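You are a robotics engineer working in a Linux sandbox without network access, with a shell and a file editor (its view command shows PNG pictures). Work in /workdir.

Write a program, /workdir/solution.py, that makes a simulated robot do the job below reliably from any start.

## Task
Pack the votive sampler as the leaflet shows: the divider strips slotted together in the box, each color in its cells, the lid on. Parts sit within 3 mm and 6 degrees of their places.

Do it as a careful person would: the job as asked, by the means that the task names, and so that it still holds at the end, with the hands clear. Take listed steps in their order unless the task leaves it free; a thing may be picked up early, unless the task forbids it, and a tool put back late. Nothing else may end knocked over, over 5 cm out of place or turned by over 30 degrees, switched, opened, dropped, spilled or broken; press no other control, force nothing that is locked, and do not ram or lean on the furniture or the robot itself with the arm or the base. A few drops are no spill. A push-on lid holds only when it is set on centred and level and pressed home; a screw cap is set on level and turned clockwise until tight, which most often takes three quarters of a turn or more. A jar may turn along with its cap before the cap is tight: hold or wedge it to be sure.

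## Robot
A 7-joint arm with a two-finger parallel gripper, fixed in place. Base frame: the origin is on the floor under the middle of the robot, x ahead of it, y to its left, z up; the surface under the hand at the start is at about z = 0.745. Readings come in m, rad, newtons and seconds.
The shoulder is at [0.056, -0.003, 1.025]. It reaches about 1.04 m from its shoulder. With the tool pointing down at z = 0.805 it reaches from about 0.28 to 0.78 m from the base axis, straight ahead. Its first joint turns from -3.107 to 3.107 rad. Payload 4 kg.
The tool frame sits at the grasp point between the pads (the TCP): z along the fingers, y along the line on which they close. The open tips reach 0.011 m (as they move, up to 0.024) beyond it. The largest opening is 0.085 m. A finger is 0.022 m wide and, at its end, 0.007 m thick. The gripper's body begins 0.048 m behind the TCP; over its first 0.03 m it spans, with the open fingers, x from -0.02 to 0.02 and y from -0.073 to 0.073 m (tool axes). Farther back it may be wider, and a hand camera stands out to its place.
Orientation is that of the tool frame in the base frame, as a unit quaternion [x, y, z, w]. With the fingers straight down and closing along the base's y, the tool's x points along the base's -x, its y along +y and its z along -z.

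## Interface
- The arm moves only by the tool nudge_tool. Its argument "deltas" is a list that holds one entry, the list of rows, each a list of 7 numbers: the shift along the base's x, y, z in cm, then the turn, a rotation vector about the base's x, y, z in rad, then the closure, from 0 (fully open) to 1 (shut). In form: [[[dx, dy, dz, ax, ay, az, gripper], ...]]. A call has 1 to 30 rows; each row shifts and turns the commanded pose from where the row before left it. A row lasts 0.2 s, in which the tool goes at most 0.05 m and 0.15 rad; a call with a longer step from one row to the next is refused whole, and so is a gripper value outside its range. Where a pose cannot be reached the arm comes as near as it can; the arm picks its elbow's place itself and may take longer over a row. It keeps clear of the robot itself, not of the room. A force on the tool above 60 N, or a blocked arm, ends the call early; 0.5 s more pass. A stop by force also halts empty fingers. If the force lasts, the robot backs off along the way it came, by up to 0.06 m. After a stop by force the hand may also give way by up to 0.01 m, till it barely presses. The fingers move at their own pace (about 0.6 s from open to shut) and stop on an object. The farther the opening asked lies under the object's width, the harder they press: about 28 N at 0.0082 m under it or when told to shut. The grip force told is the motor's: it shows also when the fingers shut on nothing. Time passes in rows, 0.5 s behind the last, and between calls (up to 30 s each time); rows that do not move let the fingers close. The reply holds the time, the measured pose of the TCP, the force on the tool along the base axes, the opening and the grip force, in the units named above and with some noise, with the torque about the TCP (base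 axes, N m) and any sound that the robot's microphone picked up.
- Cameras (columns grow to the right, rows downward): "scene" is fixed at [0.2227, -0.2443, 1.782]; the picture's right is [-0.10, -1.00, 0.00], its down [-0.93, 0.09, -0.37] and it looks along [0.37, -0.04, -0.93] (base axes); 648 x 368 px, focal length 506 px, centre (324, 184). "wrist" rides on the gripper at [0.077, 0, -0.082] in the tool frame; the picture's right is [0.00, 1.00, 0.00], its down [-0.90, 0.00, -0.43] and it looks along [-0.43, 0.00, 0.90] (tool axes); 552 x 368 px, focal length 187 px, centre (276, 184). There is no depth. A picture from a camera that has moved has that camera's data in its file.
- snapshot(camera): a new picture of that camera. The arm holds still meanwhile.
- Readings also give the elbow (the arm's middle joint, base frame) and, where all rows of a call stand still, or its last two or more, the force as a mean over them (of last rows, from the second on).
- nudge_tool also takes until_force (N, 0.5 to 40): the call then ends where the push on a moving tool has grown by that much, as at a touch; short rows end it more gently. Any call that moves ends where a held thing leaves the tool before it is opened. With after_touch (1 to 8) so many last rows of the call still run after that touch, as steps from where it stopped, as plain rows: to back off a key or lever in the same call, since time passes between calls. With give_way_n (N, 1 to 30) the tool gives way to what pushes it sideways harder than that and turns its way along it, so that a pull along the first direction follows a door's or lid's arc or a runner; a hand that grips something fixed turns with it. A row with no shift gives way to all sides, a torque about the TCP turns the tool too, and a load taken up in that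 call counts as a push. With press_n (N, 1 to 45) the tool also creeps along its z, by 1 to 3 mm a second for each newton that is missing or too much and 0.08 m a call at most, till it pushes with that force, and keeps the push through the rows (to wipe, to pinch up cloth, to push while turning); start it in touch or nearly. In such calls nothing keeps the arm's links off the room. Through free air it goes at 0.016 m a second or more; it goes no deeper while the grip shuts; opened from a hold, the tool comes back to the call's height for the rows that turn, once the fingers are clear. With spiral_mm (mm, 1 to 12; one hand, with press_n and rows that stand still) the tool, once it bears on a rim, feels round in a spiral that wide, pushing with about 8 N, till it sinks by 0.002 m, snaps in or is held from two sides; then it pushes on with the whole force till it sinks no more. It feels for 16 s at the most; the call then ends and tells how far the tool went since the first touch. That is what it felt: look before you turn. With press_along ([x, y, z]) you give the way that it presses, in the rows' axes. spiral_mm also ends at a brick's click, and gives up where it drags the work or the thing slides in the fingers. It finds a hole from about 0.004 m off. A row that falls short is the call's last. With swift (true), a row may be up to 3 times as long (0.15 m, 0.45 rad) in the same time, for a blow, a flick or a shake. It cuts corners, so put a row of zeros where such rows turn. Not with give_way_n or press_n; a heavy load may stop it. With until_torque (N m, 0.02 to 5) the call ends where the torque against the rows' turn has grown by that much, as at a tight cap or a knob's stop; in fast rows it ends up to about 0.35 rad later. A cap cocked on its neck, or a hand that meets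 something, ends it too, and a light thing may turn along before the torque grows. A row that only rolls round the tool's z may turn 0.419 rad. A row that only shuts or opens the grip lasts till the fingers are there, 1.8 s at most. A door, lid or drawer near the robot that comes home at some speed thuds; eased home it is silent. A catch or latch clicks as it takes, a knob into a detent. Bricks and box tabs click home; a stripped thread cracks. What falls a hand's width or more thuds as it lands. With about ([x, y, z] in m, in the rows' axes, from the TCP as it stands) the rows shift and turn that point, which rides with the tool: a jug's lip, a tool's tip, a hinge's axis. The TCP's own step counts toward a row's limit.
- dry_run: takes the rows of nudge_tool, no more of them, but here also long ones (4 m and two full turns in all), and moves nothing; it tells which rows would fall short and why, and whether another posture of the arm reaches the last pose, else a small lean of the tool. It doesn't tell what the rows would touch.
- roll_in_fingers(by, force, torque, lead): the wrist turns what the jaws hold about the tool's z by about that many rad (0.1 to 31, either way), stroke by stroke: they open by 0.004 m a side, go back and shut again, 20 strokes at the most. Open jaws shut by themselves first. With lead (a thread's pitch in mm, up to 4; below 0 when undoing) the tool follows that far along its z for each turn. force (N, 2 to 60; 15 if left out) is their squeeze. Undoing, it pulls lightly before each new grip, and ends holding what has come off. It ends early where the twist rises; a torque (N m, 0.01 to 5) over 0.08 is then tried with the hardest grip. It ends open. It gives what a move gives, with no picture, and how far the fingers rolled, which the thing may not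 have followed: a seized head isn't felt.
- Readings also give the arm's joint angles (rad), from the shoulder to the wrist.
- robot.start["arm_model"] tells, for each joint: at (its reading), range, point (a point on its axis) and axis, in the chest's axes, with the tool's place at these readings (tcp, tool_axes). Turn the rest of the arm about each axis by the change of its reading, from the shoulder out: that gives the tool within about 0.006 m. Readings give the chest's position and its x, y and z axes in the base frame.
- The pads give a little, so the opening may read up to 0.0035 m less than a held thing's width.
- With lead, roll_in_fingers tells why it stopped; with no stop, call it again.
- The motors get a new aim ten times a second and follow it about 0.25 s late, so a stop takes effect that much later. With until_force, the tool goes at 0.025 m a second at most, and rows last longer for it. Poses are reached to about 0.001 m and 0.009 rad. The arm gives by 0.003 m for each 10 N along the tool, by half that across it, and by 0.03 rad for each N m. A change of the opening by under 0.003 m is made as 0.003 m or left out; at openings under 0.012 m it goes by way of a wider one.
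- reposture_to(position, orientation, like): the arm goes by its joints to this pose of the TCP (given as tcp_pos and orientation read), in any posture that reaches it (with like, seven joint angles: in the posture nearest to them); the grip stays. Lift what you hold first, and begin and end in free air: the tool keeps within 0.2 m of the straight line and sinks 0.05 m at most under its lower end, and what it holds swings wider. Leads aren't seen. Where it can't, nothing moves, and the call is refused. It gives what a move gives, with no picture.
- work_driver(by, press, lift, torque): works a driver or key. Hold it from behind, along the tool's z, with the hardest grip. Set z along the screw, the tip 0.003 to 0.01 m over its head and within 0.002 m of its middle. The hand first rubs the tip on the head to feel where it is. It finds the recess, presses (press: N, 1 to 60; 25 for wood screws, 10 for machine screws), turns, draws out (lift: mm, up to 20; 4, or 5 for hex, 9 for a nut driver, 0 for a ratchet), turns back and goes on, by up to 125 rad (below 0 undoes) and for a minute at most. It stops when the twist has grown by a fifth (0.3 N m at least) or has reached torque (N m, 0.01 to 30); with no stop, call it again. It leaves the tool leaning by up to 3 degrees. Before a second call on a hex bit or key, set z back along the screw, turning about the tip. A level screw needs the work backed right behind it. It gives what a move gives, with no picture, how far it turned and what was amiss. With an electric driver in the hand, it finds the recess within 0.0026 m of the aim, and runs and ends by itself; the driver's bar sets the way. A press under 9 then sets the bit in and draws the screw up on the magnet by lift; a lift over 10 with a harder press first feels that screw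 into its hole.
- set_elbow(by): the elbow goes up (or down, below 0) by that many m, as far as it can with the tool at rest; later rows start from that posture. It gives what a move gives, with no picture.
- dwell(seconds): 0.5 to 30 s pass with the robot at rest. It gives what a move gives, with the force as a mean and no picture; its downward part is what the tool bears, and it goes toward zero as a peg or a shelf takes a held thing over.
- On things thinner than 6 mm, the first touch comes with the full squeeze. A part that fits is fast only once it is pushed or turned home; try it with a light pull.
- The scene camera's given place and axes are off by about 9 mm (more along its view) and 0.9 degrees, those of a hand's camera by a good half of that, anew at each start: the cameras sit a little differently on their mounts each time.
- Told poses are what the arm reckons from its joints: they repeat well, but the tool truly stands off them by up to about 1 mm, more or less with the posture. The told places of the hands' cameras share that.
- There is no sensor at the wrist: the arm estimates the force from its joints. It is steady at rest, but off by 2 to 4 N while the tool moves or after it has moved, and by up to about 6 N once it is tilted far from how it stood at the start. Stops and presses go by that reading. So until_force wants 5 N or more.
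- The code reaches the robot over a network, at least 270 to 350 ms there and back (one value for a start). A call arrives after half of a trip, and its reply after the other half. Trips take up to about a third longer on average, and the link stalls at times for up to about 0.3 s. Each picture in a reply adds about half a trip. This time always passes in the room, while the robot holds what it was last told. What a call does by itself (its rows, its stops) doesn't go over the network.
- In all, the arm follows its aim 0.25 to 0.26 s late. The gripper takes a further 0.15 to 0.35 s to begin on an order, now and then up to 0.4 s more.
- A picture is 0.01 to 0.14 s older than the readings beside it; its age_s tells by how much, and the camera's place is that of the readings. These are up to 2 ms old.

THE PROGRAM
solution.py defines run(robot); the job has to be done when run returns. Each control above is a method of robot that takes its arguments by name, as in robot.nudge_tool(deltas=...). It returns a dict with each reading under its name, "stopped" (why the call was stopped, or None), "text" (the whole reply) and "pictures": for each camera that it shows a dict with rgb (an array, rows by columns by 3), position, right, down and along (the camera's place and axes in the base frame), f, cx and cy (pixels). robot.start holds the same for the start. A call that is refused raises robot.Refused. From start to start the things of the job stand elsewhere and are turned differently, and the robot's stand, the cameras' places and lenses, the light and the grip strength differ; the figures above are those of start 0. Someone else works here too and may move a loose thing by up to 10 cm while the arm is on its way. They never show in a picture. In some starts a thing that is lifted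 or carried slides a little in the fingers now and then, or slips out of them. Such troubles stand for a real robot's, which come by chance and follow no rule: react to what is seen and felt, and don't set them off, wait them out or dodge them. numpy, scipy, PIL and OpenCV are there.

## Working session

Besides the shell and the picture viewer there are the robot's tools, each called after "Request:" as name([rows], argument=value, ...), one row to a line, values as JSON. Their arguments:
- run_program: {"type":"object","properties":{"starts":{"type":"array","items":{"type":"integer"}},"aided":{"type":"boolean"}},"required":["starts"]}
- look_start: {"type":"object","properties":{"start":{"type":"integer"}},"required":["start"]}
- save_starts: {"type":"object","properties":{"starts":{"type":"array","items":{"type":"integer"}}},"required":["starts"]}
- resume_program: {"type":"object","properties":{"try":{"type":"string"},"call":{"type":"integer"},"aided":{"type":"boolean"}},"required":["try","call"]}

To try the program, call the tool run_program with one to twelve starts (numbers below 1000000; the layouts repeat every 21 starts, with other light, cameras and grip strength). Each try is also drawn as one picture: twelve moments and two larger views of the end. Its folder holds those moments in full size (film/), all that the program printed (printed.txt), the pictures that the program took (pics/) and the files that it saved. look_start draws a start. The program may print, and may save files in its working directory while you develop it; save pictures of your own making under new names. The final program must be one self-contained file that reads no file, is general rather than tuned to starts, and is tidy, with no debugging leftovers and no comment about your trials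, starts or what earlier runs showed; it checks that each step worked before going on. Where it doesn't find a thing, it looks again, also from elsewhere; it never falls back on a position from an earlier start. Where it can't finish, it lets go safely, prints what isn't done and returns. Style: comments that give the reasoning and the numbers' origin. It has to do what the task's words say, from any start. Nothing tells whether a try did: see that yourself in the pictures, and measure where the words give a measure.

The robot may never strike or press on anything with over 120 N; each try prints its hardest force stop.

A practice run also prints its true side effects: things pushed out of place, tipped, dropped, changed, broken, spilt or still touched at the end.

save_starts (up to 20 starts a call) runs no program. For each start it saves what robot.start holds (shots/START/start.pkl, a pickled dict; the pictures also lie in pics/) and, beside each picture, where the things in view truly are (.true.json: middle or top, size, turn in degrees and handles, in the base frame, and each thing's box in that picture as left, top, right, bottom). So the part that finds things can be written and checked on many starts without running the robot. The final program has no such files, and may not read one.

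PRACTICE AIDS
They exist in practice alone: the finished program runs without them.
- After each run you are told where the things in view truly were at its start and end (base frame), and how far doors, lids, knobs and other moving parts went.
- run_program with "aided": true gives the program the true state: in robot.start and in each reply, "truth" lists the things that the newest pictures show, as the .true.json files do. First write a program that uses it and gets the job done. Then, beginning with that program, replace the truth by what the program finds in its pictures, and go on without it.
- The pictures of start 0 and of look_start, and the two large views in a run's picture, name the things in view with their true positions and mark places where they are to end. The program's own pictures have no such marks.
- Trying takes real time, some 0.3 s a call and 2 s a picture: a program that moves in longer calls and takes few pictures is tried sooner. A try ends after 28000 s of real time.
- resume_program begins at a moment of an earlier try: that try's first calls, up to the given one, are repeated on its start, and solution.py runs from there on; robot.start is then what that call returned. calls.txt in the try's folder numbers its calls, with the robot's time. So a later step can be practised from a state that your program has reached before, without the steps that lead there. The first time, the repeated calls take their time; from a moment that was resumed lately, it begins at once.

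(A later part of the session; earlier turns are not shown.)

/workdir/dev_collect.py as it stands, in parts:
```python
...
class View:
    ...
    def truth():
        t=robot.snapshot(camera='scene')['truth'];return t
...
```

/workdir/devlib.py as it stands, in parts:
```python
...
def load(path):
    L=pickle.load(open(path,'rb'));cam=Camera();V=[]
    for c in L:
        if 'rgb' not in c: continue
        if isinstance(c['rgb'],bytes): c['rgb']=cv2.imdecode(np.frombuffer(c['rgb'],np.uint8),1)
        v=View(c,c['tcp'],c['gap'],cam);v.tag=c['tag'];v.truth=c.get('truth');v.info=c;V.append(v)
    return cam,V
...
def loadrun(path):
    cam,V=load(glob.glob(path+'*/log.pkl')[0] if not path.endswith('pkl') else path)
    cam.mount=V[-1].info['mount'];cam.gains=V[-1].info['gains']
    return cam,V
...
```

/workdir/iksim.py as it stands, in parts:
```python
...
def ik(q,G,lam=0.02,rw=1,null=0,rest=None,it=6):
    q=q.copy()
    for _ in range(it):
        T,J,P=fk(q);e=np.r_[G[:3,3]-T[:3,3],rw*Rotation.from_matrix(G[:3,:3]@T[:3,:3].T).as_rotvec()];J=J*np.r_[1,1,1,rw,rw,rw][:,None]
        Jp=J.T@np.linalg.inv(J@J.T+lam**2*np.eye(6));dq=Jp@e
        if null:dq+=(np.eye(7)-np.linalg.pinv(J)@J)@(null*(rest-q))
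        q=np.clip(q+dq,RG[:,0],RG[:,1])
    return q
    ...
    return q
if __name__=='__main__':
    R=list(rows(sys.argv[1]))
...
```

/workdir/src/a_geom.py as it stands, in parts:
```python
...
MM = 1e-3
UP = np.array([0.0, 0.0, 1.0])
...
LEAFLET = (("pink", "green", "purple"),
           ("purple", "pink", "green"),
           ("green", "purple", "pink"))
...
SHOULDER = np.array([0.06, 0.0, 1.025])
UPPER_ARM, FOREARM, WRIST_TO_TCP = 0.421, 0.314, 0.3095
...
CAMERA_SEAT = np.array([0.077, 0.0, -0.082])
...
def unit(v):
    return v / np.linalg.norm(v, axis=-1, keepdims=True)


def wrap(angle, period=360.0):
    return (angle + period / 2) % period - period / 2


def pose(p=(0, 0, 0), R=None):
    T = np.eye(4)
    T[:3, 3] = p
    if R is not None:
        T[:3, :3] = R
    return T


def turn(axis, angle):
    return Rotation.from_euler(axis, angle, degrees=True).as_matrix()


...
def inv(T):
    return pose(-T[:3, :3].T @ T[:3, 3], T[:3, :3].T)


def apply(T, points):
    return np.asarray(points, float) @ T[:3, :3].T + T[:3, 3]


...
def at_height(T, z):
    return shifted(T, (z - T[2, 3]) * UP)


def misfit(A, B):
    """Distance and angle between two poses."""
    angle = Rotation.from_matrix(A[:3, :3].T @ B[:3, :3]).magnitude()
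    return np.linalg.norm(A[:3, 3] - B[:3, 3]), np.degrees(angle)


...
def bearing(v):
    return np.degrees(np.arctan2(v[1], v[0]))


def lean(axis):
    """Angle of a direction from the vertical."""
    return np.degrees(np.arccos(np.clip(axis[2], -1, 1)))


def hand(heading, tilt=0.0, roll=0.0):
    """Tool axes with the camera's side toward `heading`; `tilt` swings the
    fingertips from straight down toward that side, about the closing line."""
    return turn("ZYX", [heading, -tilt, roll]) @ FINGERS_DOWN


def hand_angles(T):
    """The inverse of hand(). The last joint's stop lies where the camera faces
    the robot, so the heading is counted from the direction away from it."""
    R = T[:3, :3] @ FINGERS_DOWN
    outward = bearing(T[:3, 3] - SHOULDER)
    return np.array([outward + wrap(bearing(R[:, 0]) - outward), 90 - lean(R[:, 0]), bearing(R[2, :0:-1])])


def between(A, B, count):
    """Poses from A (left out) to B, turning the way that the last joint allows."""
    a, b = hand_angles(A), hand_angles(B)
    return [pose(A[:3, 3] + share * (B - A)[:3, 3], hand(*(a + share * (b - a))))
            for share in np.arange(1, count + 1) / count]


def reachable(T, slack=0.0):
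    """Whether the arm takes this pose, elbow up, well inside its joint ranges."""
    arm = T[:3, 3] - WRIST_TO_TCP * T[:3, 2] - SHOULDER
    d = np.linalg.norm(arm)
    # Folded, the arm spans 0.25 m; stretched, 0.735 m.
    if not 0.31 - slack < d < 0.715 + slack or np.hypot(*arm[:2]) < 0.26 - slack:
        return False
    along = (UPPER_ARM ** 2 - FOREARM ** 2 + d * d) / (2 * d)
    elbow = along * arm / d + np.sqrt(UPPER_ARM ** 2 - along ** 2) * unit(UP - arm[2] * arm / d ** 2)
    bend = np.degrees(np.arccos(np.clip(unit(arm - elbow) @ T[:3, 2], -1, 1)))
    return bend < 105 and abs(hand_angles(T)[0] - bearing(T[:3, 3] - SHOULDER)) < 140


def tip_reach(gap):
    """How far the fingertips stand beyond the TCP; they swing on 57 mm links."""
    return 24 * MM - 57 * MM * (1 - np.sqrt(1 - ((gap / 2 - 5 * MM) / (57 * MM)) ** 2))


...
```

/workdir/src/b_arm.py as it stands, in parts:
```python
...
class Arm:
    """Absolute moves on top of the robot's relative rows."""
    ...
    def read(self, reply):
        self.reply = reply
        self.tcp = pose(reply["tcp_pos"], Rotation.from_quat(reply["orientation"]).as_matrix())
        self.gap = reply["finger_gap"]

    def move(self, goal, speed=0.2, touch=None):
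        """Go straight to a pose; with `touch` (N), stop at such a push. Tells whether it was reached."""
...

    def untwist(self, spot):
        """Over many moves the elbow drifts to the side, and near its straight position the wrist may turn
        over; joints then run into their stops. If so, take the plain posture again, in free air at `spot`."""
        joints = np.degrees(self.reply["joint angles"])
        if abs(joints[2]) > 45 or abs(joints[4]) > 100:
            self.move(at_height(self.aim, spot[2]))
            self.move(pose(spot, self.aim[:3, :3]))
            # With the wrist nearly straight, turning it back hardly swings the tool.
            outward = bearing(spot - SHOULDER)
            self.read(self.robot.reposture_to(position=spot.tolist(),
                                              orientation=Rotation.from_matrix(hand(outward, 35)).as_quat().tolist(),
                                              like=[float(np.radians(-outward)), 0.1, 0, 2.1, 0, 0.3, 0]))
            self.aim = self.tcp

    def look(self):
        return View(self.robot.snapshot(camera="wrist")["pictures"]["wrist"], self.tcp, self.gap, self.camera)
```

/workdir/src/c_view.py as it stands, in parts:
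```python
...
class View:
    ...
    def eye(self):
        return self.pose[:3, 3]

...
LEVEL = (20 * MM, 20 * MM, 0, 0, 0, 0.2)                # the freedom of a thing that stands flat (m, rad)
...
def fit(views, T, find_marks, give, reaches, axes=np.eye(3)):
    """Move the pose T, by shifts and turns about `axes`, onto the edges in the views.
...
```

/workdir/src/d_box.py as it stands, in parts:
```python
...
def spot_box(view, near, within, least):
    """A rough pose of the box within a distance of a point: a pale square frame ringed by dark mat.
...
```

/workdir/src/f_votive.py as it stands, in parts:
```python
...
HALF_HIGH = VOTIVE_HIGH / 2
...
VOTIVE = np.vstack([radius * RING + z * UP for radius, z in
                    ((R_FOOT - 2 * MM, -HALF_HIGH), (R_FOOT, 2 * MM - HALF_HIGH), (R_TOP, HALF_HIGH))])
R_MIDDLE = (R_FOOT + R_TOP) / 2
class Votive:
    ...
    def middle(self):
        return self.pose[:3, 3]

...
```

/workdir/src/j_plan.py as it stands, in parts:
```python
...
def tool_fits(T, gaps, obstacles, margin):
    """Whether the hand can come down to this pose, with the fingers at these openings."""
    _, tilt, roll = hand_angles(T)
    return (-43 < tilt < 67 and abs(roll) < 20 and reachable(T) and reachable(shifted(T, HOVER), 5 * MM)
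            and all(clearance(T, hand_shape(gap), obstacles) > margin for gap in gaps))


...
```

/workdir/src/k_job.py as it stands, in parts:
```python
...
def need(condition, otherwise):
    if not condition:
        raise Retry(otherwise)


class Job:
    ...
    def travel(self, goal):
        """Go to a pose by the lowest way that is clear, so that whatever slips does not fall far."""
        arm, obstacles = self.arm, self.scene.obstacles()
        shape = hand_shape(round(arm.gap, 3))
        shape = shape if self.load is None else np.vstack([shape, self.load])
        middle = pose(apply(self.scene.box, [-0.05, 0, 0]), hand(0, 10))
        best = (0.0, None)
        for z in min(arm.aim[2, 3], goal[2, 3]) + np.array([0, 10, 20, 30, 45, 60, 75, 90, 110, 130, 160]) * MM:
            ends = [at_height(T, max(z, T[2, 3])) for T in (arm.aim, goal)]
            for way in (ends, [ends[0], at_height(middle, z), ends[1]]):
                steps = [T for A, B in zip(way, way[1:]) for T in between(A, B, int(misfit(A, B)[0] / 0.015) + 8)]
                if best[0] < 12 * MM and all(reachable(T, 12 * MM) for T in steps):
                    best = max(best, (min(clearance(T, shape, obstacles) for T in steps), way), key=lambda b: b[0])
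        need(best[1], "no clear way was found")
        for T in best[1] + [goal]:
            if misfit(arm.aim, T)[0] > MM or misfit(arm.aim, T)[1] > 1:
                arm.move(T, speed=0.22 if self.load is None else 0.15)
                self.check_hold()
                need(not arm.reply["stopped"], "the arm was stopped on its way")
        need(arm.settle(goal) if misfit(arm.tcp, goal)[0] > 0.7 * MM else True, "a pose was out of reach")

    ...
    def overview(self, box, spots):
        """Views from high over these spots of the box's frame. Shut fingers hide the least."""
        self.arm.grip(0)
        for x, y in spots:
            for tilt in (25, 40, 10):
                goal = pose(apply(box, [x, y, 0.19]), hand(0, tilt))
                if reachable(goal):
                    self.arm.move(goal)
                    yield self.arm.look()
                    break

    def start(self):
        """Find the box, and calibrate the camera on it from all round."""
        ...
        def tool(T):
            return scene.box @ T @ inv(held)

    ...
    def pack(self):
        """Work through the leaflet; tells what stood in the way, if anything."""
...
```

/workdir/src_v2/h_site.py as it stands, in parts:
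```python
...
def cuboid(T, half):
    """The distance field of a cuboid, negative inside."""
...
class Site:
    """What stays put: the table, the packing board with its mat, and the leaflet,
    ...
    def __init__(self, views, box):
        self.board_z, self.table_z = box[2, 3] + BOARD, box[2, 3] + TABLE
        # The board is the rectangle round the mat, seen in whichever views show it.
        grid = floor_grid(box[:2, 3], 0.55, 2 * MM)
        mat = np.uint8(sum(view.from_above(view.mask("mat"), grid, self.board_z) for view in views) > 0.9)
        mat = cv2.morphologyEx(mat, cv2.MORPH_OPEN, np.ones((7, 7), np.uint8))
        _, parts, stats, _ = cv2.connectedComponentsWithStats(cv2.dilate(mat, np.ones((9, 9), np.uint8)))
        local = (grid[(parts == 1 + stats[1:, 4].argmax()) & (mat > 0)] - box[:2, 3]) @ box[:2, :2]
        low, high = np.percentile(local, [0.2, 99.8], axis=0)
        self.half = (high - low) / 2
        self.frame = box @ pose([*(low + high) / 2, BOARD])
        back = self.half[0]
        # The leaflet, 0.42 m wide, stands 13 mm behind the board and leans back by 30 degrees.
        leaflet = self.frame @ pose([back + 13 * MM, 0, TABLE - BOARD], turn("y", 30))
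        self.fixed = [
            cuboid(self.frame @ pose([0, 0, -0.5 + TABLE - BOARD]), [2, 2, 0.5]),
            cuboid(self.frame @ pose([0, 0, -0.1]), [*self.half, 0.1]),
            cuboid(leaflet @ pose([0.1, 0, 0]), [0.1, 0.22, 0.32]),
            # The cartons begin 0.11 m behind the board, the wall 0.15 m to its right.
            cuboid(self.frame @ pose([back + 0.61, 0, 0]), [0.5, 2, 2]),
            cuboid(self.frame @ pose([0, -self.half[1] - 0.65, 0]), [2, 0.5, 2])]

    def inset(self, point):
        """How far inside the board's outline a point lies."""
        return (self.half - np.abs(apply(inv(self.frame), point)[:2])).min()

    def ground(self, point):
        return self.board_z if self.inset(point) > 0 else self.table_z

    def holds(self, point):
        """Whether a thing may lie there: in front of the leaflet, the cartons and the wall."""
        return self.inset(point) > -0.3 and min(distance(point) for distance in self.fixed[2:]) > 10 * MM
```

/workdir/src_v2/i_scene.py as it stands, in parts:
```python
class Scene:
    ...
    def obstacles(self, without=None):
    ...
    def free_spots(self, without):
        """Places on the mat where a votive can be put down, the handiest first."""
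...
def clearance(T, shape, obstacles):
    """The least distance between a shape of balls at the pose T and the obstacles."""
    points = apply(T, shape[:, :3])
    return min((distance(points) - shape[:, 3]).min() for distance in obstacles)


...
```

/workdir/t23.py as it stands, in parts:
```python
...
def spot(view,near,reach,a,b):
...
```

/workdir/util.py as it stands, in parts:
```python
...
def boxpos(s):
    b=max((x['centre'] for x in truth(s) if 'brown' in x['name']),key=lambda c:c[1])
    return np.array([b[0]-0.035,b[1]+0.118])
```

```bash
cd /workdir && rm -rf src_v3 && cp -r src src_v3 && python - <<'E'
import re
def sub(f,a,b):
    s=open(f).read(); assert s.count(a)==1,(f,a,s.count(a)); open(f,'w').write(s.replace(a,b))
s=open('src/a_geom.py').read()
a=s.index('def reachable(');b=s.index('def tip_reach(')
s=s[:a]+'''def outward(point):
    """The heading that leads away from the robot at a point."""
    return bearing(point - SHOULDER)


def wrist_bend(T):
    """With the elbow up: how far the hand is bent down from the forearm's line, and how far to the side."""
    arm = T[:3, 3] - WRIST_TO_TCP * T[:3, 2] - SHOULDER
    d = np.linalg.norm(arm)
    along = min((UPPER_ARM ** 2 - FOREARM ** 2 + d * d) / (2 * d), UPPER_ARM)
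    elbow = along * arm / d + np.sqrt(UPPER_ARM ** 2 - along ** 2) * unit(UP - arm[2] * arm / d ** 2)
    forearm, left = unit(arm - elbow), unit(np.cross(UP, arm))
    down, ahead, side = np.array([np.cross(left, forearm), forearm, left]) @ T[:3, 2]
    return np.degrees([np.arctan2(down, ahead), np.arcsin(abs(side))])


def reachable(T, slack=0.0):
    """Whether the arm takes this pose, elbow up, well inside its joint ranges. `slack` eases the limits."""
    arm = T[:3, 3] - WRIST_TO_TCP * T[:3, 2] - SHOULDER
    # Folded, the arm spans 0.25 m; stretched, 0.735 m.
    if not 0.31 - slack < np.linalg.norm(arm) < 0.715 + slack or np.hypot(*arm[:2]) < 0.26 - slack:
        return False
    # With the wrist nearly straight, a hand that points sideways makes the elbow swing far out.
    bend, side = wrist_bend(T)
    return (bend < 105 and side < 8 + slack / UPPER_ARM * 180 + max(bend, -bend / 4)
            and abs(hand_angles(T)[0] - outward(T[:3, 3])) < 140)


def bent(T):
    """The pose with the hand tilted back until the wrist is well bent, so that it can be turned freely."""
    heading, tilt, roll = hand_angles(T)
    poses = (pose(T[:3, 3], hand(heading, tilt - back, roll)) for back in range(0, 90, 5))
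    return next((P for P in poses if wrist_bend(P)[0] > 20), T)


'''+s[b:]
s=s.replace('''    outward = bearing(T[:3, 3] - SHOULDER)
    return np.array([outward + wrap(bearing(R[:, 0]) - outward), 90 - lean(R[:, 0]), bearing(R[2, :0:-1])])''','''    away = outward(T[:3, 3])
    return np.array([away + wrap(bearing(R[:, 0]) - away), 90 - lean(R[:, 0]), bearing(R[2, :0:-1])])''')
# move outward() before hand()
blk='''def outward(point):
    """The heading that leads away from the robot at a point."""
    return bearing(point - SHOULDER)


'''
s=s.replace(blk,'').replace('def lean(axis):',blk+'def lean(axis):')
open('src/a_geom.py','w').write(s)
for f in ('src/j_plan.py','src/i_scene.py','src/k_job.py'):
    s=open(f).read()
    s=re.sub(r'bearing\(((?:T\[:3, 3\])|eye|rough\.middle|scene\.lid\[:3, 3\]) - SHOULDER\)',r'outward(\1)',s)
    open(f,'w').write(s)
sub('src/h_site.py','''            # The cartons begin 0.11 m behind the board, the wall 0.15 m to its right.
            cuboid(self.frame @ pose([back + 0.61, 0, 0]), [0.5, 2, 2]),
            cuboid(self.frame @ pose([0, -self.half[1] - 0.65, 0]), [2, 0.5, 2])]''','''            # The cartons begin 0.11 m behind the board, the walls 0.14 m beside it.
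            cuboid(self.frame @ pose([back + 0.61, 0, 0]), [0.5, 2, 2]),
            *(cuboid(self.frame @ pose([0, side * (self.half[1] + 0.64), 0]), [2, 0.5, 2]) for side in (1, -1))]''')
sub('src/h_site.py','the cartons and the wall."""','the cartons and the walls."""')
E
grep -n "SHOULDER" src/*.py; grep -n "outward" src/c_view.py src/d_box.py
```

```text
src/a_geom.py:38:SHOULDER = np.array([0.06, 0.0, 1.025])
src/a_geom.py:110:    return bearing(point - SHOULDER)
src/a_geom.py:141:    arm = T[:3, 3] - WRIST_TO_TCP * T[:3, 2] - SHOULDER
src/a_geom.py:152:    arm = T[:3, 3] - WRIST_TO_TCP * T[:3, 2] - SHOULDER
src/b_arm.py:60:            outward = bearing(spot - SHOULDER)
src/i_scene.py:55:        cost = (np.abs(np.linalg.norm((spots - SHOULDER)[:, :2], axis=1) - 0.52) - np.minimum(room, 0.08)
src/k_job.py:265:        choice.sort(key=lambda v: (plan_into_cell(scene, v, cell) is None, v.lying, -np.linalg.norm(v.middle - SHOULDER)))
src/c_view.py:121:def straight_edge(view, T, start, end, outward, count):
src/c_view.py:126:    side = np.sum((view.project(apply(T, points + MM * outward)) - uv) * normal, 1)
src/d_box.py:4:SIDES = [(turn("z", 90 * k)[:, 0], turn("z", 90 * k)[:, 1]) for k in range(4)]    # (outward, along)
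```

```bash
cd /workdir && cat > ed.py <<'E'
def sub(f,a,b,n=1):
    f='/workdir/src/'+f
    s=open(f).read(); assert s.count(a)==n,(f,a,s.count(a)); open(f,'w').write(s.replace(a,b))
def cut(f,a,b,new):
    f='/workdir/src/'+f
    s=open(f).read(); assert s.count(a)==1,(f,a,s.count(a)); i=s.index(a); j=s.index(b,i) if b else len(s)
    open(f,'w').write(s[:i]+new+s[j:])
E
python - <<'E'
from ed import *
sub('c_view.py','start, end, outward, count','start, end, out, count')
sub('c_view.py','MM * outward','MM * out')
cut('a_geom.py','def reachable(','def bent(','''def reachable(T, slack=0.0):
    """Whether the arm takes this pose, elbow up, well inside its joint ranges.
    A `slack` of 1 gives 12 mm and 5 degrees more, for poses that are only passed through."""
    arm, give = T[:3, 3] - WRIST_TO_TCP * T[:3, 2] - SHOULDER, 12 * MM * slack
    # Folded, the arm spans 0.25 m; stretched, 0.735 m.
    if not 0.31 - give < np.linalg.norm(arm) < 0.715 + give or np.hypot(*arm[:2]) < 0.26 - give:
        return False
    # With the wrist nearly straight, a hand that points sideways makes the elbow swing far out.
    bend, side = wrist_bend(T)
    return (bend < 105 and side < 8 + 5 * slack + max(bend, -bend / 4)
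            and abs(hand_angles(T)[0] - outward(T[:3, 3])) < 140)


''')
sub('j_plan.py','HOVER), 5 * MM)','HOVER), 0.5)',2)
cut('b_arm.py','        if abs(joints[2]) > 45','    def look','''        if abs(joints[2]) > 35 or abs(joints[4]) > 100:
            self.move(at_height(self.aim, spot[2]))
            self.move(bent(self.aim))
            self.move(pose(spot, hand(outward(spot), 10)))
            # With the wrist nearly straight, turning it back hardly swings the tool.
            self.read(self.robot.reposture_to(position=spot.tolist(),
                                              orientation=Rotation.from_matrix(hand(outward(spot), 35)).as_quat().tolist(),
                                              like=[float(np.radians(outward(spot))), 0.1, 0, 2.1, 0, 0.3, 0]))
            self.aim = self.tcp

''')
cut('k_job.py','''            ends = [at_height(T, max(z''','''        need(best[1]''','''            first, last = (at_height(T, max(z, T[2, 3])) for T in (arm.aim, goal))
            for via in ([], [bent(first), bent(last)], [bent(first), at_height(middle, z), bent(last)]):
                way = [first, *via, last]
                steps = [T for A, B in zip(way, way[1:]) for T in between(A, B, int(misfit(A, B)[0] / 0.015) + 8)]
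                if best[0] < 12 * MM and all(reachable(T, 1) for T in steps):
                    best = max(best, (min(clearance(T, shape, obstacles) for T in steps), way), key=lambda b: b[0])
''')
E
cat > mc.py <<'E'
# offline Monte Carlo: the real Job with a kinematic robot and perfect perception
import iksim,util,warnings
from devlib import *
import devlib as D
warnings.filterwarnings('ignore')
AT,PT,AX,RG,T0=iksim.AT,iksim.PT,iksim.AX,iksim.RG,iksim.T0
K=[np.array([[0,-a[2],a[1]],[a[2],0,-a[0]],[-a[1],a[0],0]]) for a in AX];KK=[k@k for k in K];I3=np.eye(3)
def fk(q):
    R=I3;p=np.zeros(3);P=np.empty((7,3));A=np.empty((7,3))
    for k in range(7):
        P[k]=R@PT[k]+p;A[k]=R@AX[k];t=q[k]-AT[k]
        r=I3+np.sin(t)*K[k]+(1-np.cos(t))*KK[k];p=p+R@(PT[k]-r@PT[k]);R=R@r
    T=pose(p,R)@T0
    return T,np.vstack([np.cross(A,T[:3,3]-P).T,A.T]),P
iksim.fk=fk
try: site0=pickle.load(open('site0.pkl','rb'))
except Exception:
    cam,V=loadrun('runs/012_start11');b=spot_box(V[0],V[0].eye,.3,.5);b=fit(V[3:9],b,box_marks,LEVEL,(8,4,2))[0];st=Site(V[:3],b)
    site0=(st.half,inv(b)@st.frame);pickle.dump(site0,open('site0.pkl','wb'))
src=open('src/h_site.py').read();body=src[src.index('        back = self.half[0]'):src.index('    def inset')]
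def mksite(box):
    s=Site.__new__(Site);s.board_z,s.table_z=.754,.745;s.half=site0[0];s.frame=box@site0[1]
    import textwrap;g=dict(vars(D));g['self']=s;exec(textwrap.dedent(body),g);return s
class Fake:
    class Refused(Exception):pass
    def __init__(s,q,wall):
        s.q=np.array(q);s.cmd=fk(s.q)[0];s.block=0;s.gap=.085;s.wall=wall;s.log=[];s.n=0;s.rows=0;s.rep=0;s.start=s.reply()
    def reply(s):
        T,_,P=fk(s.q);return {'tcp_pos':T[:3,3],'orientation':Rotation.from_matrix(T[:3,:3]).as_quat(),'finger_gap':s.gap,'stopped':None,'joint angles':s.q.copy(),'elbow':P[3]}
    def note(s):
        T,_,P=fk(s.q);s.log.append([s.n,*np.degrees(s.q),min(s.wall[1]-P[3,1],P[3,1]-s.wall[0]),P[3,2],misfit(T,s.cmd)[0],np.degrees(np.min(np.abs(RG-s.q[:,None])))])
    def nudge_tool(s,deltas,**k):
        s.n+=1
        for r in deltas[0]:
            s.rows+=1
            for _ in range(2):
                s.cmd=pose(s.cmd[:3,3]+np.array(r[:3])/200,Rotation.from_rotvec(np.array(r[3:6])/2).as_matrix()@s.cmd[:3,:3])
                s.q=iksim.ik(s.q,s.cmd,it=3)
            s.note();g=(1-r[6])*.085
            if g>s.block:s.block=0
            s.gap=max(g,s.block)
        s.q=iksim.ik(s.q,s.cmd,it=12)
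        return s.reply()
    def reposture_to(s,position,orientation,like):
        s.n+=1;s.rep+=1;s.cmd=pose(position,Rotation.from_quat(orientation).as_matrix());s.q=iksim.ik(np.array(like,float),s.cmd,it=30,lam=.05);s.note();return s.reply()
def layout(s,rng,nly):
    T=util.truth(s);bp=util.boxpos(s);b=pose([*bp,.788]);sc=Scene.__new__(Scene)
    sc.box=b;sc.site=mksite(b);sc.votives=[];sc.packed={};sc.lid=None;sc.rack=[]
    for t in T:
        if 'votive' in t['name']:
            c=np.array(t['centre']);c[2]=sc.site.ground(c)+HALF_HIGH;sc.votives.append(Votive(t['name'].split()[0],pose(c)));sc.votives[-1].ly=t['tilt']>45
        if 'lid' in t['name']: sc.lid=pose([*t['centre'][:2],.814],turn('z',t['yaw']))
    sc.strips=[(c,pose([bp[0]+.035,bp[1]-.118-.033*k,.782])) for k,c in enumerate(['brown','white']*2)]
    if sc.lid is None: sc.lid=pose([bp[0]-.18,bp[1]-.2,.805])
    for col in LEAFLET[0]:
        while sum(v.colour==col for v in sc.votives)<3:
            p=sc.free_spots(sc.votives[0])[int(rng.integers(25))];sc.votives.append(Votive(col,pose(p+HALF_HIGH*UP)));sc.votives[-1].ly=False
    pick=rng.permutation(9)[:nly]
    for k,v in enumerate(sc.votives):
        if v.ly or k in pick:
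            for _ in range(30):
                P=pose([*v.middle[:2],sc.site.ground(v.middle)+R_MIDDLE],turn('ZY',[rng.uniform(0,360),88.6]))
                if min(f(apply(P,VOTIVE)).min() for f in sc.obstacles(v)[2:])>0:v.pose=P;break
    return sc
class FV:
    def __init__(s,T):s.eye=apply(T,CAMERA_SEAT)
def trial(s,seed,nly,verbose=False):
    rng=np.random.default_rng(seed);sc=layout(s,rng,nly);strips=list(sc.strips)
    y=sc.site.frame[1,3];R=Fake(util.start(s)['joint angles'],(y-sc.site.half[1]-.16,y+sc.site.half[1]+.145))
    D.Scene=lambda v,b:sc;D.spot_box=lambda *a:sc.box;D.balance=lambda *a:0;D.calibrate=lambda v,b:b
    D.fit=lambda v,T,*a,**k:(T,1.);D.strip_end=lambda *a:0.;D.find_lid=lambda v,site:sc.lid
    D.fit_votive=lambda views,c,m,r:(min(sc.votives,key=lambda v:np.linalg.norm(v.middle-m)),1.)
    Arm.look=lambda a:FV(a.tcp);sc.notice=lambda v:0;errs=[]
    class J(Job):
        def take_in(j,v):sc.strips=strips[:]
        def track_box(j,v):return True
        def take(j,g,w,p):R.block=w;Job.take(j,g,w,p)
        def take_strip(j,st):
            o=Job.take_strip(j,st);strips[:]=sc.strips;return o
        def step(j,again):
            try:Job.step(j,False)
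            except Retry as e:errs.append('%d:%s'%(R.n,e));raise
    j=J(R);t0=time.time();j.pack();L=np.array(R.log)
    k=L[:,8].argmin()
    print(s,seed,'OK ' if j.closed else 'BAD','calls',R.n,'rows',R.rows,'rep',R.rep,'J3 %.0f J5 %.0f wall %.0f elbz %.0f off %.0f lim %.0f'%(np.abs(L[:,3]).max(),np.abs(L[:,5]).max(),L[k,8]*1e3,L[:,9].min()*1e3,L[:,10].max()*1e3,L[2:,11].min()),'%.0fs'%(time.time()-t0),errs[:3],flush=True)
    return j,L
Scene=D.Scene
if __name__=='__main__':
    for s in eval(sys.argv[1]):trial(s,s+100*int(sys.argv[2]),int(sys.argv[3]))
E
(python mc.py "range(0,20,2)" 0 2 > /tmp/a.txt 2>&1 &  python mc.py "range(1,20,2)" 0 2 > /tmp/b.txt 2>&1; wait); cat /tmp/a.txt /tmp/b.txt | cut -c1-230
```

```text
0 0 BAD calls 119 rows 673 rep 3 J3 141 J5 141 wall 149 elbz 808 off 884 lim 0 2s ['24:the grip did not close on it', '37:the grip did not close on it', '56:the grip did not close on it']
2 2 BAD calls 116 rows 648 rep 1 J3 73 J5 44 wall 316 elbz 1150 off 0 lim 20 2s ['20:the grip did not close on it', '33:the grip did not close on it', '52:the grip did not close on it']
4 4 BAD calls 120 rows 648 rep 2 J3 90 J5 50 wall 308 elbz 1191 off 0 lim 23 2s ['24:the grip did not close on it', '37:the grip did not close on it', '56:the grip did not close on it']
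6 6 BAD calls 124 rows 671 rep 3 J3 86 J5 50 wall 323 elbz 1150 off 0 lim 21 2s ['24:the grip did not close on it', '37:the grip did not close on it', '56:the grip did not close on it']
8 8 BAD calls 124 rows 641 rep 3 J3 150 J5 74 wall 198 elbz 1147 off 0 lim 10 2s ['20:the grip did not close on it', '37:the grip did not close on it', '56:the grip did not close on it']
10 10 BAD calls 116 rows 648 rep 1 J3 75 J5 46 wall 271 elbz 1166 off 0 lim 19 2s ['20:the grip did not close on it', '33:the grip did not close on it', '52:the grip did not close on it']
12 12 BAD calls 119 rows 673 rep 3 J3 141 J5 141 wall 149 elbz 808 off 884 lim 0 2s ['24:the grip did not close on it', '37:the grip did not close on it', '56:the grip did not close on it']
14 14 BAD calls 124 rows 664 rep 3 J3 73 J5 49 wall 357 elbz 1194 off 0 lim 21 2s ['24:the grip did not close on it', '37:the grip did not close on it', '56:the grip did not close on it']
16 16 BAD calls 120 rows 659 rep 2 J3 74 J5 45 wall 332 elbz 1137 off 0 lim 19 2s ['24:the grip did not close on it', '37:the grip did not close on it', '56:the grip did not close on it']
18 18 BAD calls 116 rows 636 rep 1 J3 81 J5 46 wall 314 elbz 1219 off 0 lim 21 2s ['20:the grip did not close on it', '33:the grip did not close on it', '52:the grip did not close on it']
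1 1 BAD calls 124 rows 664 rep 3 J3 73 J5 49 wall 359 elbz 1179 off 0 lim 21 2s ['24:the grip did not close on it', '37:the grip did not close on it', '56:the grip did not close on it']
3 3 BAD calls 116 rows 647 rep 1 J3 73 J5 44 wall 288 elbz 1102 off 1 lim 2 2s ['20:the grip did not close on it', '33:the grip did not close on it', '52:the grip did not close on it']
5 5 BAD calls 124 rows 664 rep 3 J3 73 J5 51 wall 354 elbz 1162 off 0 lim 21 2s ['24:the grip did not close on it', '37:the grip did not close on it', '56:the grip did not close on it']
7 7 BAD calls 124 rows 671 rep 3 J3 86 J5 50 wall 335 elbz 1134 off 0 lim 21 2s ['24:the grip did not close on it', '37:the grip did not close on it', '56:the grip did not close on it']
9 9 BAD calls 124 rows 664 rep 3 J3 73 J5 49 wall 359 elbz 1177 off 0 lim 21 2s ['24:the grip did not close on it', '37:the grip did not close on it', '56:the grip did not close on it']
11 11 BAD calls 124 rows 664 rep 3 J3 73 J5 49 wall 358 elbz 1167 off 0 lim 21 2s ['24:the grip did not close on it', '37:the grip did not close on it', '56:the grip did not close on it']
13 13 BAD calls 120 rows 659 rep 2 J3 74 J5 45 wall 332 elbz 1138 off 0 lim 19 2s ['24:the grip did not close on it', '37:the grip did not close on it', '56:the grip did not close on it']
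15 15 BAD calls 116 rows 649 rep 1 J3 78 J5 46 wall 359 elbz 1148 off 0 lim 25 2s ['24:the grip did not close on it', '37:the grip did not close on it', '56:the grip did not close on it']
17 17 BAD calls 120 rows 648 rep 2 J3 90 J5 52 wall 349 elbz 1144 off 0 lim 23 2s ['24:the grip did not close on it', '37:the grip did not close on it', '56:the grip did not close on it']
19 19 BAD calls 120 rows 659 rep 2 J3 74 J5 49 wall 332 elbz 1123 off 0 lim 19 2s ['24:the grip did not close on it', '37:the grip did not close on it', '56:the grip did not close on it']
```

```bash
cd /workdir && sed -i 's/R.block=w;Job.take/R.pend=w;Job.take/; s/            if g>s.block:s.block=0/            if g>s.block:s.block=0\n            if g==0 and s.pend:s.block=s.pend;s.pend=0/; s/s.block=0;s.gap=.085/s.block=0;s.pend=0;s.gap=.085/' mc.py
cat > mc2.sh <<'E'
#!/bin/bash
cd /workdir
(python mc.py "range(0,20,2)" $1 $2 > /tmp/a.txt 2>&1 &  python mc.py "range(1,20,2)" $1 $2 > /tmp/b.txt 2>&1; wait); cat /tmp/a.txt /tmp/b.txt | sort -n | cut -c1-200
E
chmod +x mc2.sh; ./mc2.sh 0 2
```

```text
0 0 OK  calls 307 rows 1536 rep 3 J3 96 J5 57 wall 259 elbz 976 off 0 lim 12 26s []
1 1 OK  calls 308 rows 1555 rep 3 J3 79 J5 78 wall 150 elbz 1019 off 0 lim 15 26s []
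2 2 BAD calls 301 rows 1522 rep 6 J3 58 J5 65 wall 316 elbz 1124 off 72 lim 0 20s ['211:no clear way was found', '230:no purple votive was found', '247:no purple votive was found']
3 3 OK  calls 323 rows 1534 rep 3 J3 80 J5 75 wall 189 elbz 1044 off 65 lim 0 26s []
4 4 OK  calls 309 rows 1592 rep 3 J3 64 J5 63 wall 61 elbz 1085 off 0 lim 13 27s []
5 5 OK  calls 325 rows 1609 rep 3 J3 85 J5 83 wall 179 elbz 985 off 0 lim 12 30s []
6 6 OK  calls 346 rows 1760 rep 3 J3 65 J5 58 wall 93 elbz 1113 off 0 lim 12 31s []
7 7 OK  calls 314 rows 1558 rep 4 J3 84 J5 61 wall 62 elbz 1021 off 0 lim 13 29s []
8 8 OK  calls 319 rows 1514 rep 5 J3 79 J5 173 wall 198 elbz 1147 off 3 lim 2 32s []
9 9 BAD calls 383 rows 1931 rep 8 J3 82 J5 56 wall 96 elbz 1032 off 0 lim 5 28s ['297:no clear way was found', '312:no pink votive was found', '329:no pink votive was found']
10 10 BAD calls 232 rows 1359 rep 0 J3 81 J5 55 wall 271 elbz 1166 off 0 lim 21 18s ['150:a pink votive cannot be gripped', '161:a pink votive cannot be gripped', '178:a pink votive cannot be gripped'
11 11 OK  calls 331 rows 1642 rep 5 J3 88 J5 55 wall 329 elbz 1006 off 0 lim 13 31s []
12 12 OK  calls 315 rows 1576 rep 4 J3 88 J5 55 wall 201 elbz 1004 off 0 lim 13 33s []
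13 13 BAD calls 284 rows 1436 rep 6 J3 73 J5 63 wall 315 elbz 1138 off 0 lim 13 21s ['198:no clear way was found', '213:no green votive was found', '230:no green votive was found']
14 14 BAD calls 259 rows 1358 rep 4 J3 80 J5 56 wall 357 elbz 1194 off 0 lim 14 17s ['174:there was no place to look from', '184:there was no place to look from', '200:there was no place to look from'
15 15 OK  calls 305 rows 1529 rep 2 J3 70 J5 72 wall 118 elbz 1127 off 0 lim 12 29s []
16 16 BAD calls 275 rows 1477 rep 2 J3 73 J5 68 wall 204 elbz 1137 off 0 lim 16 21s ['193:a green votive cannot be gripped', '204:a green votive cannot be gripped', '221:a green votive cannot be gripp
17 17 BAD calls 347 rows 1747 rep 4 J3 145 J5 52 wall 92 elbz 1144 off 6 lim 8 23s ['248:no clear way was found', '260:no clear way was found', '279:no clear way was found']
18 18 OK  calls 307 rows 1452 rep 2 J3 68 J5 56 wall 194 elbz 1125 off 0 lim 14 28s []
19 19 OK  calls 335 rows 1606 rep 4 J3 63 J5 82 wall 78 elbz 1123 off 0 lim 10 27s ['224:no clear way was found']
```

```bash
cd /workdir && cat src/a_geom.py src/b_arm.py src/c_view.py > solution.py && cat >> solution.py <<'E'
def run(robot):
    a=Arm(robot)
    def p(t):
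        r=a.reply;print(t,'t%.1f'%r['time'],(a.tcp[:3,3]*1e3).round(1),hand_angles(a.tcp).round(1),np.degrees(r['joint angles']).round().astype(int),np.round(r['elbow'],3),r['stopped'])
    def el():
        a.read(robot.set_elbow(by=0.3));p('  elbow')
    p('start');el();print(a.reply['text'][:500])
    for P,h,t in (((.55,-.1,.95),0,10),((.6,-.16,.93),100,0),((.6,.15,.93),15,10),((.6,.15,.93),5,60),((.6,.15,.93),15,0),((.4,-.1,.93),-100,0),((.4,.1,.93),30,15)):
        a.move(pose(P,hand(h,t)));p('move');el()
E
```

```text
(no output)
```

Request:
run_program(starts=[16], aided=true)

```text
start 16: the program ran to its end; ended at 38 s after 15 calls; force stops 0; side effects: none; picture: runs/016_start16/film.png
truly, at the start (base frame, m): brown divider strip middle [0.665, -0.278, 0.768], turned 0.0 degrees; white divider strip middle [0.665, -0.311, 0.768], turned 0.0 degrees; brown divider strip middle [0.665, -0.344, 0.768], turned 0.0 degrees; white divider strip middle [0.665, -0.377, 0.768], turned 0.0 degrees; pink votive middle [0.552, -0.298, 0.779], turned -83.0 degrees; pink votive middle [0.754, -0.015, 0.779], turned 61.0 degrees; pink votive middle [0.638, 0.217, 0.779], turned 109.0 degrees; green votive middle [0.429, -0.104, 0.77], turned -163.0 degrees; green votive middle [0.746, -0.1, 0.779], turned 177.0 degrees; green votive middle [0.863, 0.179, 0.765], turned -99.0 degrees; purple votive middle [0.561, 0.037, 0.779], turned 124.0 degrees; purple votive middle [0.665, -0.025, 0.779], turned -90.0 degrees; purple votive middle [0.682, 0.048, 0.779], turned -72.0 degrees; window lid middle [0.675, -0.572, 0.794], turned 109.0 degrees
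truly, at the end (base frame, m): brown divider strip middle [0.665, -0.278, 0.768], turned 0.0 degrees; white divider strip middle [0.665, -0.311, 0.768], turned 0.0 degrees; brown divider strip middle [0.665, -0.344, 0.768], turned 0.0 degrees; white divider strip middle [0.665, -0.377, 0.768], turned 0.0 degrees; pink votive middle [0.552, -0.298, 0.779], turned -83.0 degrees; pink votive middle [0.754, -0.015, 0.779], turned 61.0 degrees; pink votive middle [0.638, 0.217, 0.779], turned 109.0 degrees; green votive middle [0.429, -0.104, 0.77], turned -163.0 degrees; green votive middle [0.746, -0.1, 0.779], turned 177.0 degrees; green votive middle [0.863, 0.179, 0.765], turned -99.0 degrees; purple votive middle [0.561, 0.037, 0.779], turned 124.0 degrees; purple votive middle [0.665, -0.025, 0.779], turned -90.0 degrees; purple votive middle [0.682, 0.048, 0.779], turned -72.0 degrees; window lid middle [0.675, -0.572, 0.794], turned 109.0 degrees; sampler box middle [0.63, -0.16, 0.771], turned -90.0 degrees; sampler packing board middle [0.675, -0.16, 0.754], turned -90.0 degrees
start t0.0 [ 431.2  158.9 1087.6] [180.   0.   0.] [-19  23 -63  83  20  86 137] [ 0.207 -0.061  1.414] None
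  elbow t1.9 [ 431.1  158.9 1087.6] [180.   0.   0.] [ -5  16 -37  83  10  84 147] [ 0.172 -0.015  1.43 ] None
time: 1.9
tcp_pos: [0.4311, 0.1589, 1.0876]
orientation: [0.0, 1.0, 0.0, 0.0]
wrist_force: [0.9, 0.3, 0.1]
wrist_torque: [0.04, -0.03, 0.12]
finger_gap: 0.0851
gripper_force: 0.0
joint angles: [-0.079, 0.281, -0.651, 1.456, 0.169, 1.463, 2.571]
elbow: [0.172, -0.0151, 1.4299]
out of reach, approached as far as the arm can: row 1
chest position: [0.0001, 0.0001, 1.0248]
chest axes: [[1.0, 0.0, 0.0], [0.0, 1.0, 0.0], [0.0, 0.0, 1.0]]
move t7.5 [ 551.2 -100.6  950.2] [-0.   9.9  0. ] [-9 25  6 95 -7 52 18] [ 0.232 -0.032  1.408] None
  elbow t8.7 [ 551.2 -100.5  950.6] [ 0.2  9.9 -0. ] [-9 24  6 95 -6 52 18] [ 0.232 -0.031  1.408] None
move t12.4 [ 601.6 -161.2  931. ] [1.002e+02 1.000e-01 1.000e-01] [-24  41 -14  69  10  71 110] [ 0.308 -0.118  1.343] None
  elbow t13.6 [ 601.8 -160.7  931.4] [100.    0.1   0.1] [-24  41 -14  70  10  71 110] [ 0.308 -0.117  1.344] None
move t17.0 [599.6 150.6 930.2] [14.8  9.9 -0.1] [19 33  5 85 -3 53  2] [0.277 0.067 1.379] None
  elbow t18.2 [599.5 150.9 930.2] [14.9  9.9 -0. ] [18 33  5 85 -3 53  2] [0.278 0.067 1.379] None
move t20.7 [599.7 150.5 930.4] [ 4.4 59.8  0.7] [ 44  32  25 134 -11 -40 -12] [0.226 0.15  1.381] None
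  elbow t22.4 [600.1 150.7 929.9] [ 4.5 59.8  0.5] [ 41  32  22 134 -13 -41  -9] [0.231 0.142 1.382] None
move t25.3 [599.6 150.3 930.3] [14.8  0.2  0.1] [21 39 10 72 -7 69  5] [0.311 0.09  1.35 ] None
  elbow t26.5 [599.5 150.6 929.8] [14.8  0.2  0.1] [21 39 10 72 -7 69  5] [0.311 0.09  1.35 ] None
move t30.4 [ 400.5 -100.   929.6] [-1.001e+02 -2.000e-01 -1.000e-01] [ 17  17  43 114 -15  54 -67] [0.185 0.031 1.425] None
  elbow t32.1 [400.5 -99.9 929.8] [-99.9   0.   -0.2] [  4  15  25 114  -8  53 -74] [0.173 0.002 1.43 ] None
move t36.9 [401.   99.3 930.1] [30.  15.   0.1] [  8   7  -4 126  -8  33  24] [1.090e-01 1.000e-03 1.443e+00] None
  elbow t38.1 [401.   99.  930.2] [29.8 15.   0.2] [  8   7  -4 126  -8  33  24] [1.080e-01 1.000e-03 1.443e+00] None
```

```bash
cd /workdir && python - <<'E'
from ed import *
cut('b_arm.py','    def untwist','    def look','''    def raise_elbow(self):
        """Over many moves the elbow drifts to the side, toward the walls: bring it back over the arm's line."""
        left = unit(np.cross(UP, apply(self.tcp, [0, 0, -WRIST_TO_TCP]) - SHOULDER))
        if abs((self.reply["elbow"] - SHOULDER) @ left) > 0.08 and wrist_bend(self.tcp)[0] > 15:
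            self.read(self.robot.set_elbow(by=0.3))
            self.aim = self.tcp

    def untwist(self, spot):
        """Near its straight position the wrist may turn over, and its joints then run into
        their stops. If so, take the plain posture again, in free air at `spot`."""
        if abs(self.reply["joint angles"][4]) > np.radians(100):
            self.move(at_height(self.aim, spot[2]))
            self.move(bent(self.aim))
            self.move(pose(spot, hand(outward(spot), 10)))
            # With the wrist nearly straight, turning it back hardly swings the tool.
            self.read(self.robot.reposture_to(position=spot.tolist(),
                                              orientation=Rotation.from_matrix(hand(outward(spot), 35)).as_quat().tolist(),
                                              like=[float(np.radians(outward(spot))), 0.1, 0, 2.1, 0, 0.3, 0]))
            self.aim = self.tcp

''')
sub('k_job.py','''                arm.move(T, speed=0.22''','''                arm.raise_elbow()
                arm.move(T, speed=0.22''')
sub('k_job.py','''                    self.arm.move(goal)
''','''                    self.arm.raise_elbow()
                    self.arm.move(goal)
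''')
s=open('mc.py').read()
s=s.replace("    def reposture_to(","""    def set_elbow(s,by):
        s.n+=1;s.el+=1
        for _ in range(200):
            T,J,P=fk(s.q);lat=latoff(P)
            if abs(lat)<.055:break
            n=np.linalg.svd(J)[2][-1]*.03
            if abs(latoff(fk(s.q+n)[2]))>abs(lat):n=-n
            s.q=iksim.ik(s.q+n,s.cmd,it=2)
        s.note();return s.reply()
    def reposture_to(""").replace("s.rep=0;","s.rep=0;s.el=0;")
s=s.replace("class Fake:","def latoff(P):return (P[3]-SHOULDER)@unit(np.cross(UP,P[5]-SHOULDER))\nclass Fake:")
s=s.replace("np.degrees(np.min(np.abs(RG-s.q[:,None])))])","np.degrees(np.min(np.abs(RG-s.q[:,None]))),latoff(P),*T[:3,3],*hand_angles(T),*wrist_bend(T)])")
s=s.replace("'rep',R.rep,'J3 %.0f","'rep',R.rep,'el',R.el,'lat %.0f").replace("(np.abs(L[:,3]).max(),","(np.abs(L[:,12]).max()*1e3,")
s=s.replace("    return j,L","""    pickle.dump(L,open('/tmp/mc_%d.pkl'%s,'wb'))
    return j,L""")
open('mc.py','w').write(s)
E
./mc2.sh 0 2
```

```text
0 0 OK  calls 317 rows 1511 rep 0 el 15 lat 167 J5 57 wall 183 elbz 1113 off 0 lim 12 27s []
1 1 OK  calls 317 rows 1536 rep 0 el 17 lat 182 J5 66 wall 102 elbz 1120 off 0 lim 14 26s []
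2 2 BAD calls 288 rows 1477 rep 0 el 11 lat 153 J5 48 wall 273 elbz 1146 off 0 lim 19 20s ['213:no clear way was found', '229:no purple votive was found', '243:no purple votive was found']
3 3 OK  calls 329 rows 1507 rep 0 el 14 lat 187 J5 57 wall 206 elbz 1102 off 0 lim 9 27s []
4 4 OK  calls 315 rows 1571 rep 0 el 16 lat 224 J5 57 wall 31 elbz 1056 off 0 lim 12 28s []
5 5 OK  calls 332 rows 1585 rep 0 el 15 lat 182 J5 61 wall 91 elbz 1121 off 0 lim 12 30s []
6 6 OK  calls 353 rows 1736 rep 0 el 15 lat 230 J5 63 wall 1 elbz 1059 off 0 lim 12 28s []
7 7 OK  calls 320 rows 1538 rep 0 el 15 lat 221 J5 56 wall 9 elbz 1083 off 0 lim 13 26s []
8 8 OK  calls 310 rows 1453 rep 0 el 11 lat 223 J5 60 wall 211 elbz 1169 off 0 lim 15 27s []
9 9 BAD calls 382 rows 1887 rep 0 el 24 lat 187 J5 61 wall 87 elbz 1094 off 0 lim 4 24s ['304:no clear way was found', '319:no pink votive was found', '334:no pink votive was found']
10 10 BAD calls 242 rows 1360 rep 0 el 10 lat 165 J5 38 wall 271 elbz 1166 off 0 lim 20 15s ['156:a pink votive cannot be gripped', '167:a pink votive cannot be gripped', '185:a pink votive cannot be 
11 11 OK  calls 334 rows 1602 rep 0 el 15 lat 220 J5 60 wall 278 elbz 1099 off 0 lim 13 26s []
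12 12 OK  calls 320 rows 1541 rep 0 el 14 lat 161 J5 59 wall 146 elbz 1129 off 0 lim 13 27s []
13 13 BAD calls 270 rows 1389 rep 0 el 10 lat 171 J5 52 wall 286 elbz 1138 off 0 lim 12 18s ['195:no clear way was found', '211:no green votive was found', '225:no green votive was found']
14 14 BAD calls 260 rows 1320 rep 0 el 17 lat 155 J5 45 wall 319 elbz 1217 off 0 lim 14 16s ['176:there was no place to look from', '186:there was no place to look from', '203:there was no place to lo
15 15 OK  calls 311 rows 1510 rep 0 el 14 lat 199 J5 54 wall 90 elbz 1138 off 0 lim 10 27s []
16 16 BAD calls 279 rows 1457 rep 0 el 12 lat 150 J5 50 wall 155 elbz 1158 off 0 lim 16 19s ['192:a green votive cannot be gripped', '204:a green votive cannot be gripped', '222:a green votive cannot 
17 17 BAD calls 349 rows 1718 rep 0 el 18 lat 239 J5 55 wall 18 elbz 1072 off 0 lim 8 22s ['253:no clear way was found', '266:no clear way was found', '286:no clear way was found']
18 18 OK  calls 309 rows 1430 rep 0 el 10 lat 151 J5 58 wall 170 elbz 1143 off 0 lim 11 26s []
19 19 OK  calls 337 rows 1580 rep 0 el 15 lat 211 J5 82 wall 47 elbz 1133 off 0 lim 11 25s ['224:no clear way was found']
```

```bash
cd /workdir && cat > mcw.py <<'E'
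import pickle,numpy as np,sys
np.set_printoptions(suppress=True,linewidth=200)
def row(r):return 'n%d J%s wall %.0f lat %.0f p%s h%s b%s'%(r[0],r[1:8].round().astype(int),r[8]*1e3,r[12]*1e3,(r[13:16]*1e3).round().astype(int),r[16:19].round().astype(int),r[19:21].round().astype(int))
for s in eval(sys.argv[1]):
    L=pickle.load(open('/tmp/mc_%d.pkl'%s,'rb'));k=L[:,8].argmin();n=L[k,0]
    print('--',s,'worst',row(L[k]))
    for m in range(int(n)-3,int(n)+1):
        print('   ',row(L[L[:,0]==m][-1]))
E
python mcw.py 1,4,6,7,17,19
```

```text
-- 1 worst n219 J[  63   71   51   85   17   58 -117] wall 102 lat 173 p[577  49 844] h[-75  65   0] b[73 58]
    n216 J[ -9  55   2  75 -22  67 -40] wall 513 lat 0 p[577   8 784] h[-62 -24   0] b[65 18]
    n217 J[ -9  53   2  75 -21  69 -41] wall 511 lat 0 p[577   8 799] h[-62 -24   0] b[67 18]
    n218 J[ -9  49   2  73 -21  74 -42] wall 508 lat 1 p[577   8 844] h[-62 -24   0] b[72 18]
    n219 J[  63   71   51   85   17   58 -117] wall 102 lat 173 p[577  49 844] h[-75  65   0] b[73 58]
-- 4 worst n164 J[ 65  79  73  81 -19  63 -89] wall 31 lat 214 p[583  59 829] h[-80  54   0] b[70 48]
    n161 J[20 64  7 54 14 82 43] wall 280 lat 13 p[620  60 784] h[ 63 -29   0] b[82 20]
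    n162 J[20 63  7 54 14 83 43] wall 281 lat 13 p[620  60 799] h[ 63 -29   0] b[84 20]
    n163 J[20 61  7 53 14 86 44] wall 284 lat 12 p[620  60 829] h[ 63 -29   0] b[87 20]
    n164 J[ 63  82  74  75 -19  71 -94] wall 35 lat 203 p[581  59 829] h[-85  57   0] b[80 48]
-- 6 worst n297 J[ 59  81  75  84 -20  60 -87] wall 1 lat 224 p[580 -21 829] h[-86  56   0] b[67 51]
    n294 J[  4  70  20  43 -15  99  10] wall 334 lat 36 p[591 -30 784] h[  0 -30   0] b[98  1]
    n295 J[  4  69  20  42 -14 100  10] wall 334 lat 36 p[591 -30 799] h[  0 -30   0] b[99  1]
    n296 J[  3  67  20  41 -14 103  10] wall 335 lat 35 p[591 -30 829] h[  0 -30   0] b[103   1]
    n297 J[ 58  85  76  79 -19  67 -92] wall 4 lat 216 p[580 -21 829] h[-90  60   0] b[77 51]
-- 7 worst n264 J[ 58  78  69  85 -14  58 -92] wall 9 lat 216 p[579 -23 829] h[-86  56   0] b[67 51]
    n261 J[-2 63 10 59 -4 87 12] wall 371 lat 23 p[551 -75 784] h[  2 -29   0] b[87  4]
    n262 J[-2 61 11 59 -4 89 12] wall 371 lat 22 p[551 -75 799] h[  2 -29   0] b[89  4]
    n263 J[-2 59 11 58 -4 92 12] wall 371 lat 22 p[551 -75 829] h[  2 -29   0] b[92  4]
    n264 J[ 57  81  71  79 -13  65 -96] wall 10 lat 208 p[580 -21 829] h[-90  60   0] b[77 51]
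-- 17 worst n184 J[ 68  83  75  90 -19  53 -87] wall 18 lat 236 p[578  29 829] h[-75  60   0] b[61 56]
    n181 J[  7  70  17  43 -14  99   5] wall 361 lat 30 p[591  20 784] h[  0 -30   0] b[98  1]
    n182 J[  7  69  17  43 -14 100   5] wall 362 lat 30 p[591  20 799] h[  0 -30   0] b[99  1]
    n183 J[  7  67  17  41 -14 103   5] wall 363 lat 29 p[591  20 829] h[  0 -30   0] b[102   1]
    n184 J[ 68  83  75  90 -19  53 -87] wall 18 lat 236 p[578  29 829] h[-75  60   0] b[61 56]
-- 19 worst n279 J[  63   74   58   81    3   58 -105] wall 47 lat 186 p[598  59 835] h[-75  60   0] b[69 55]
    n276 J[ -3  42  15 119 -65  43 -30] wall 422 lat 45 p[467  56 775] h[-101  -29    0] b[21 29]
    n277 J[ -2  40  16 118 -62  45 -33] wall 418 lat 47 p[467  56 790] h[-101  -29    0] b[24 29]
    n278 J[  0  34  19 117 -56  49 -41] wall 408 lat 49 p[467  56 835] h[-101  -29    0] b[31 29]
    n279 J[  63   74   58   81    3   58 -105] wall 47 lat 186 p[598  59 835] h[-75  60   0] b[69 55]
```

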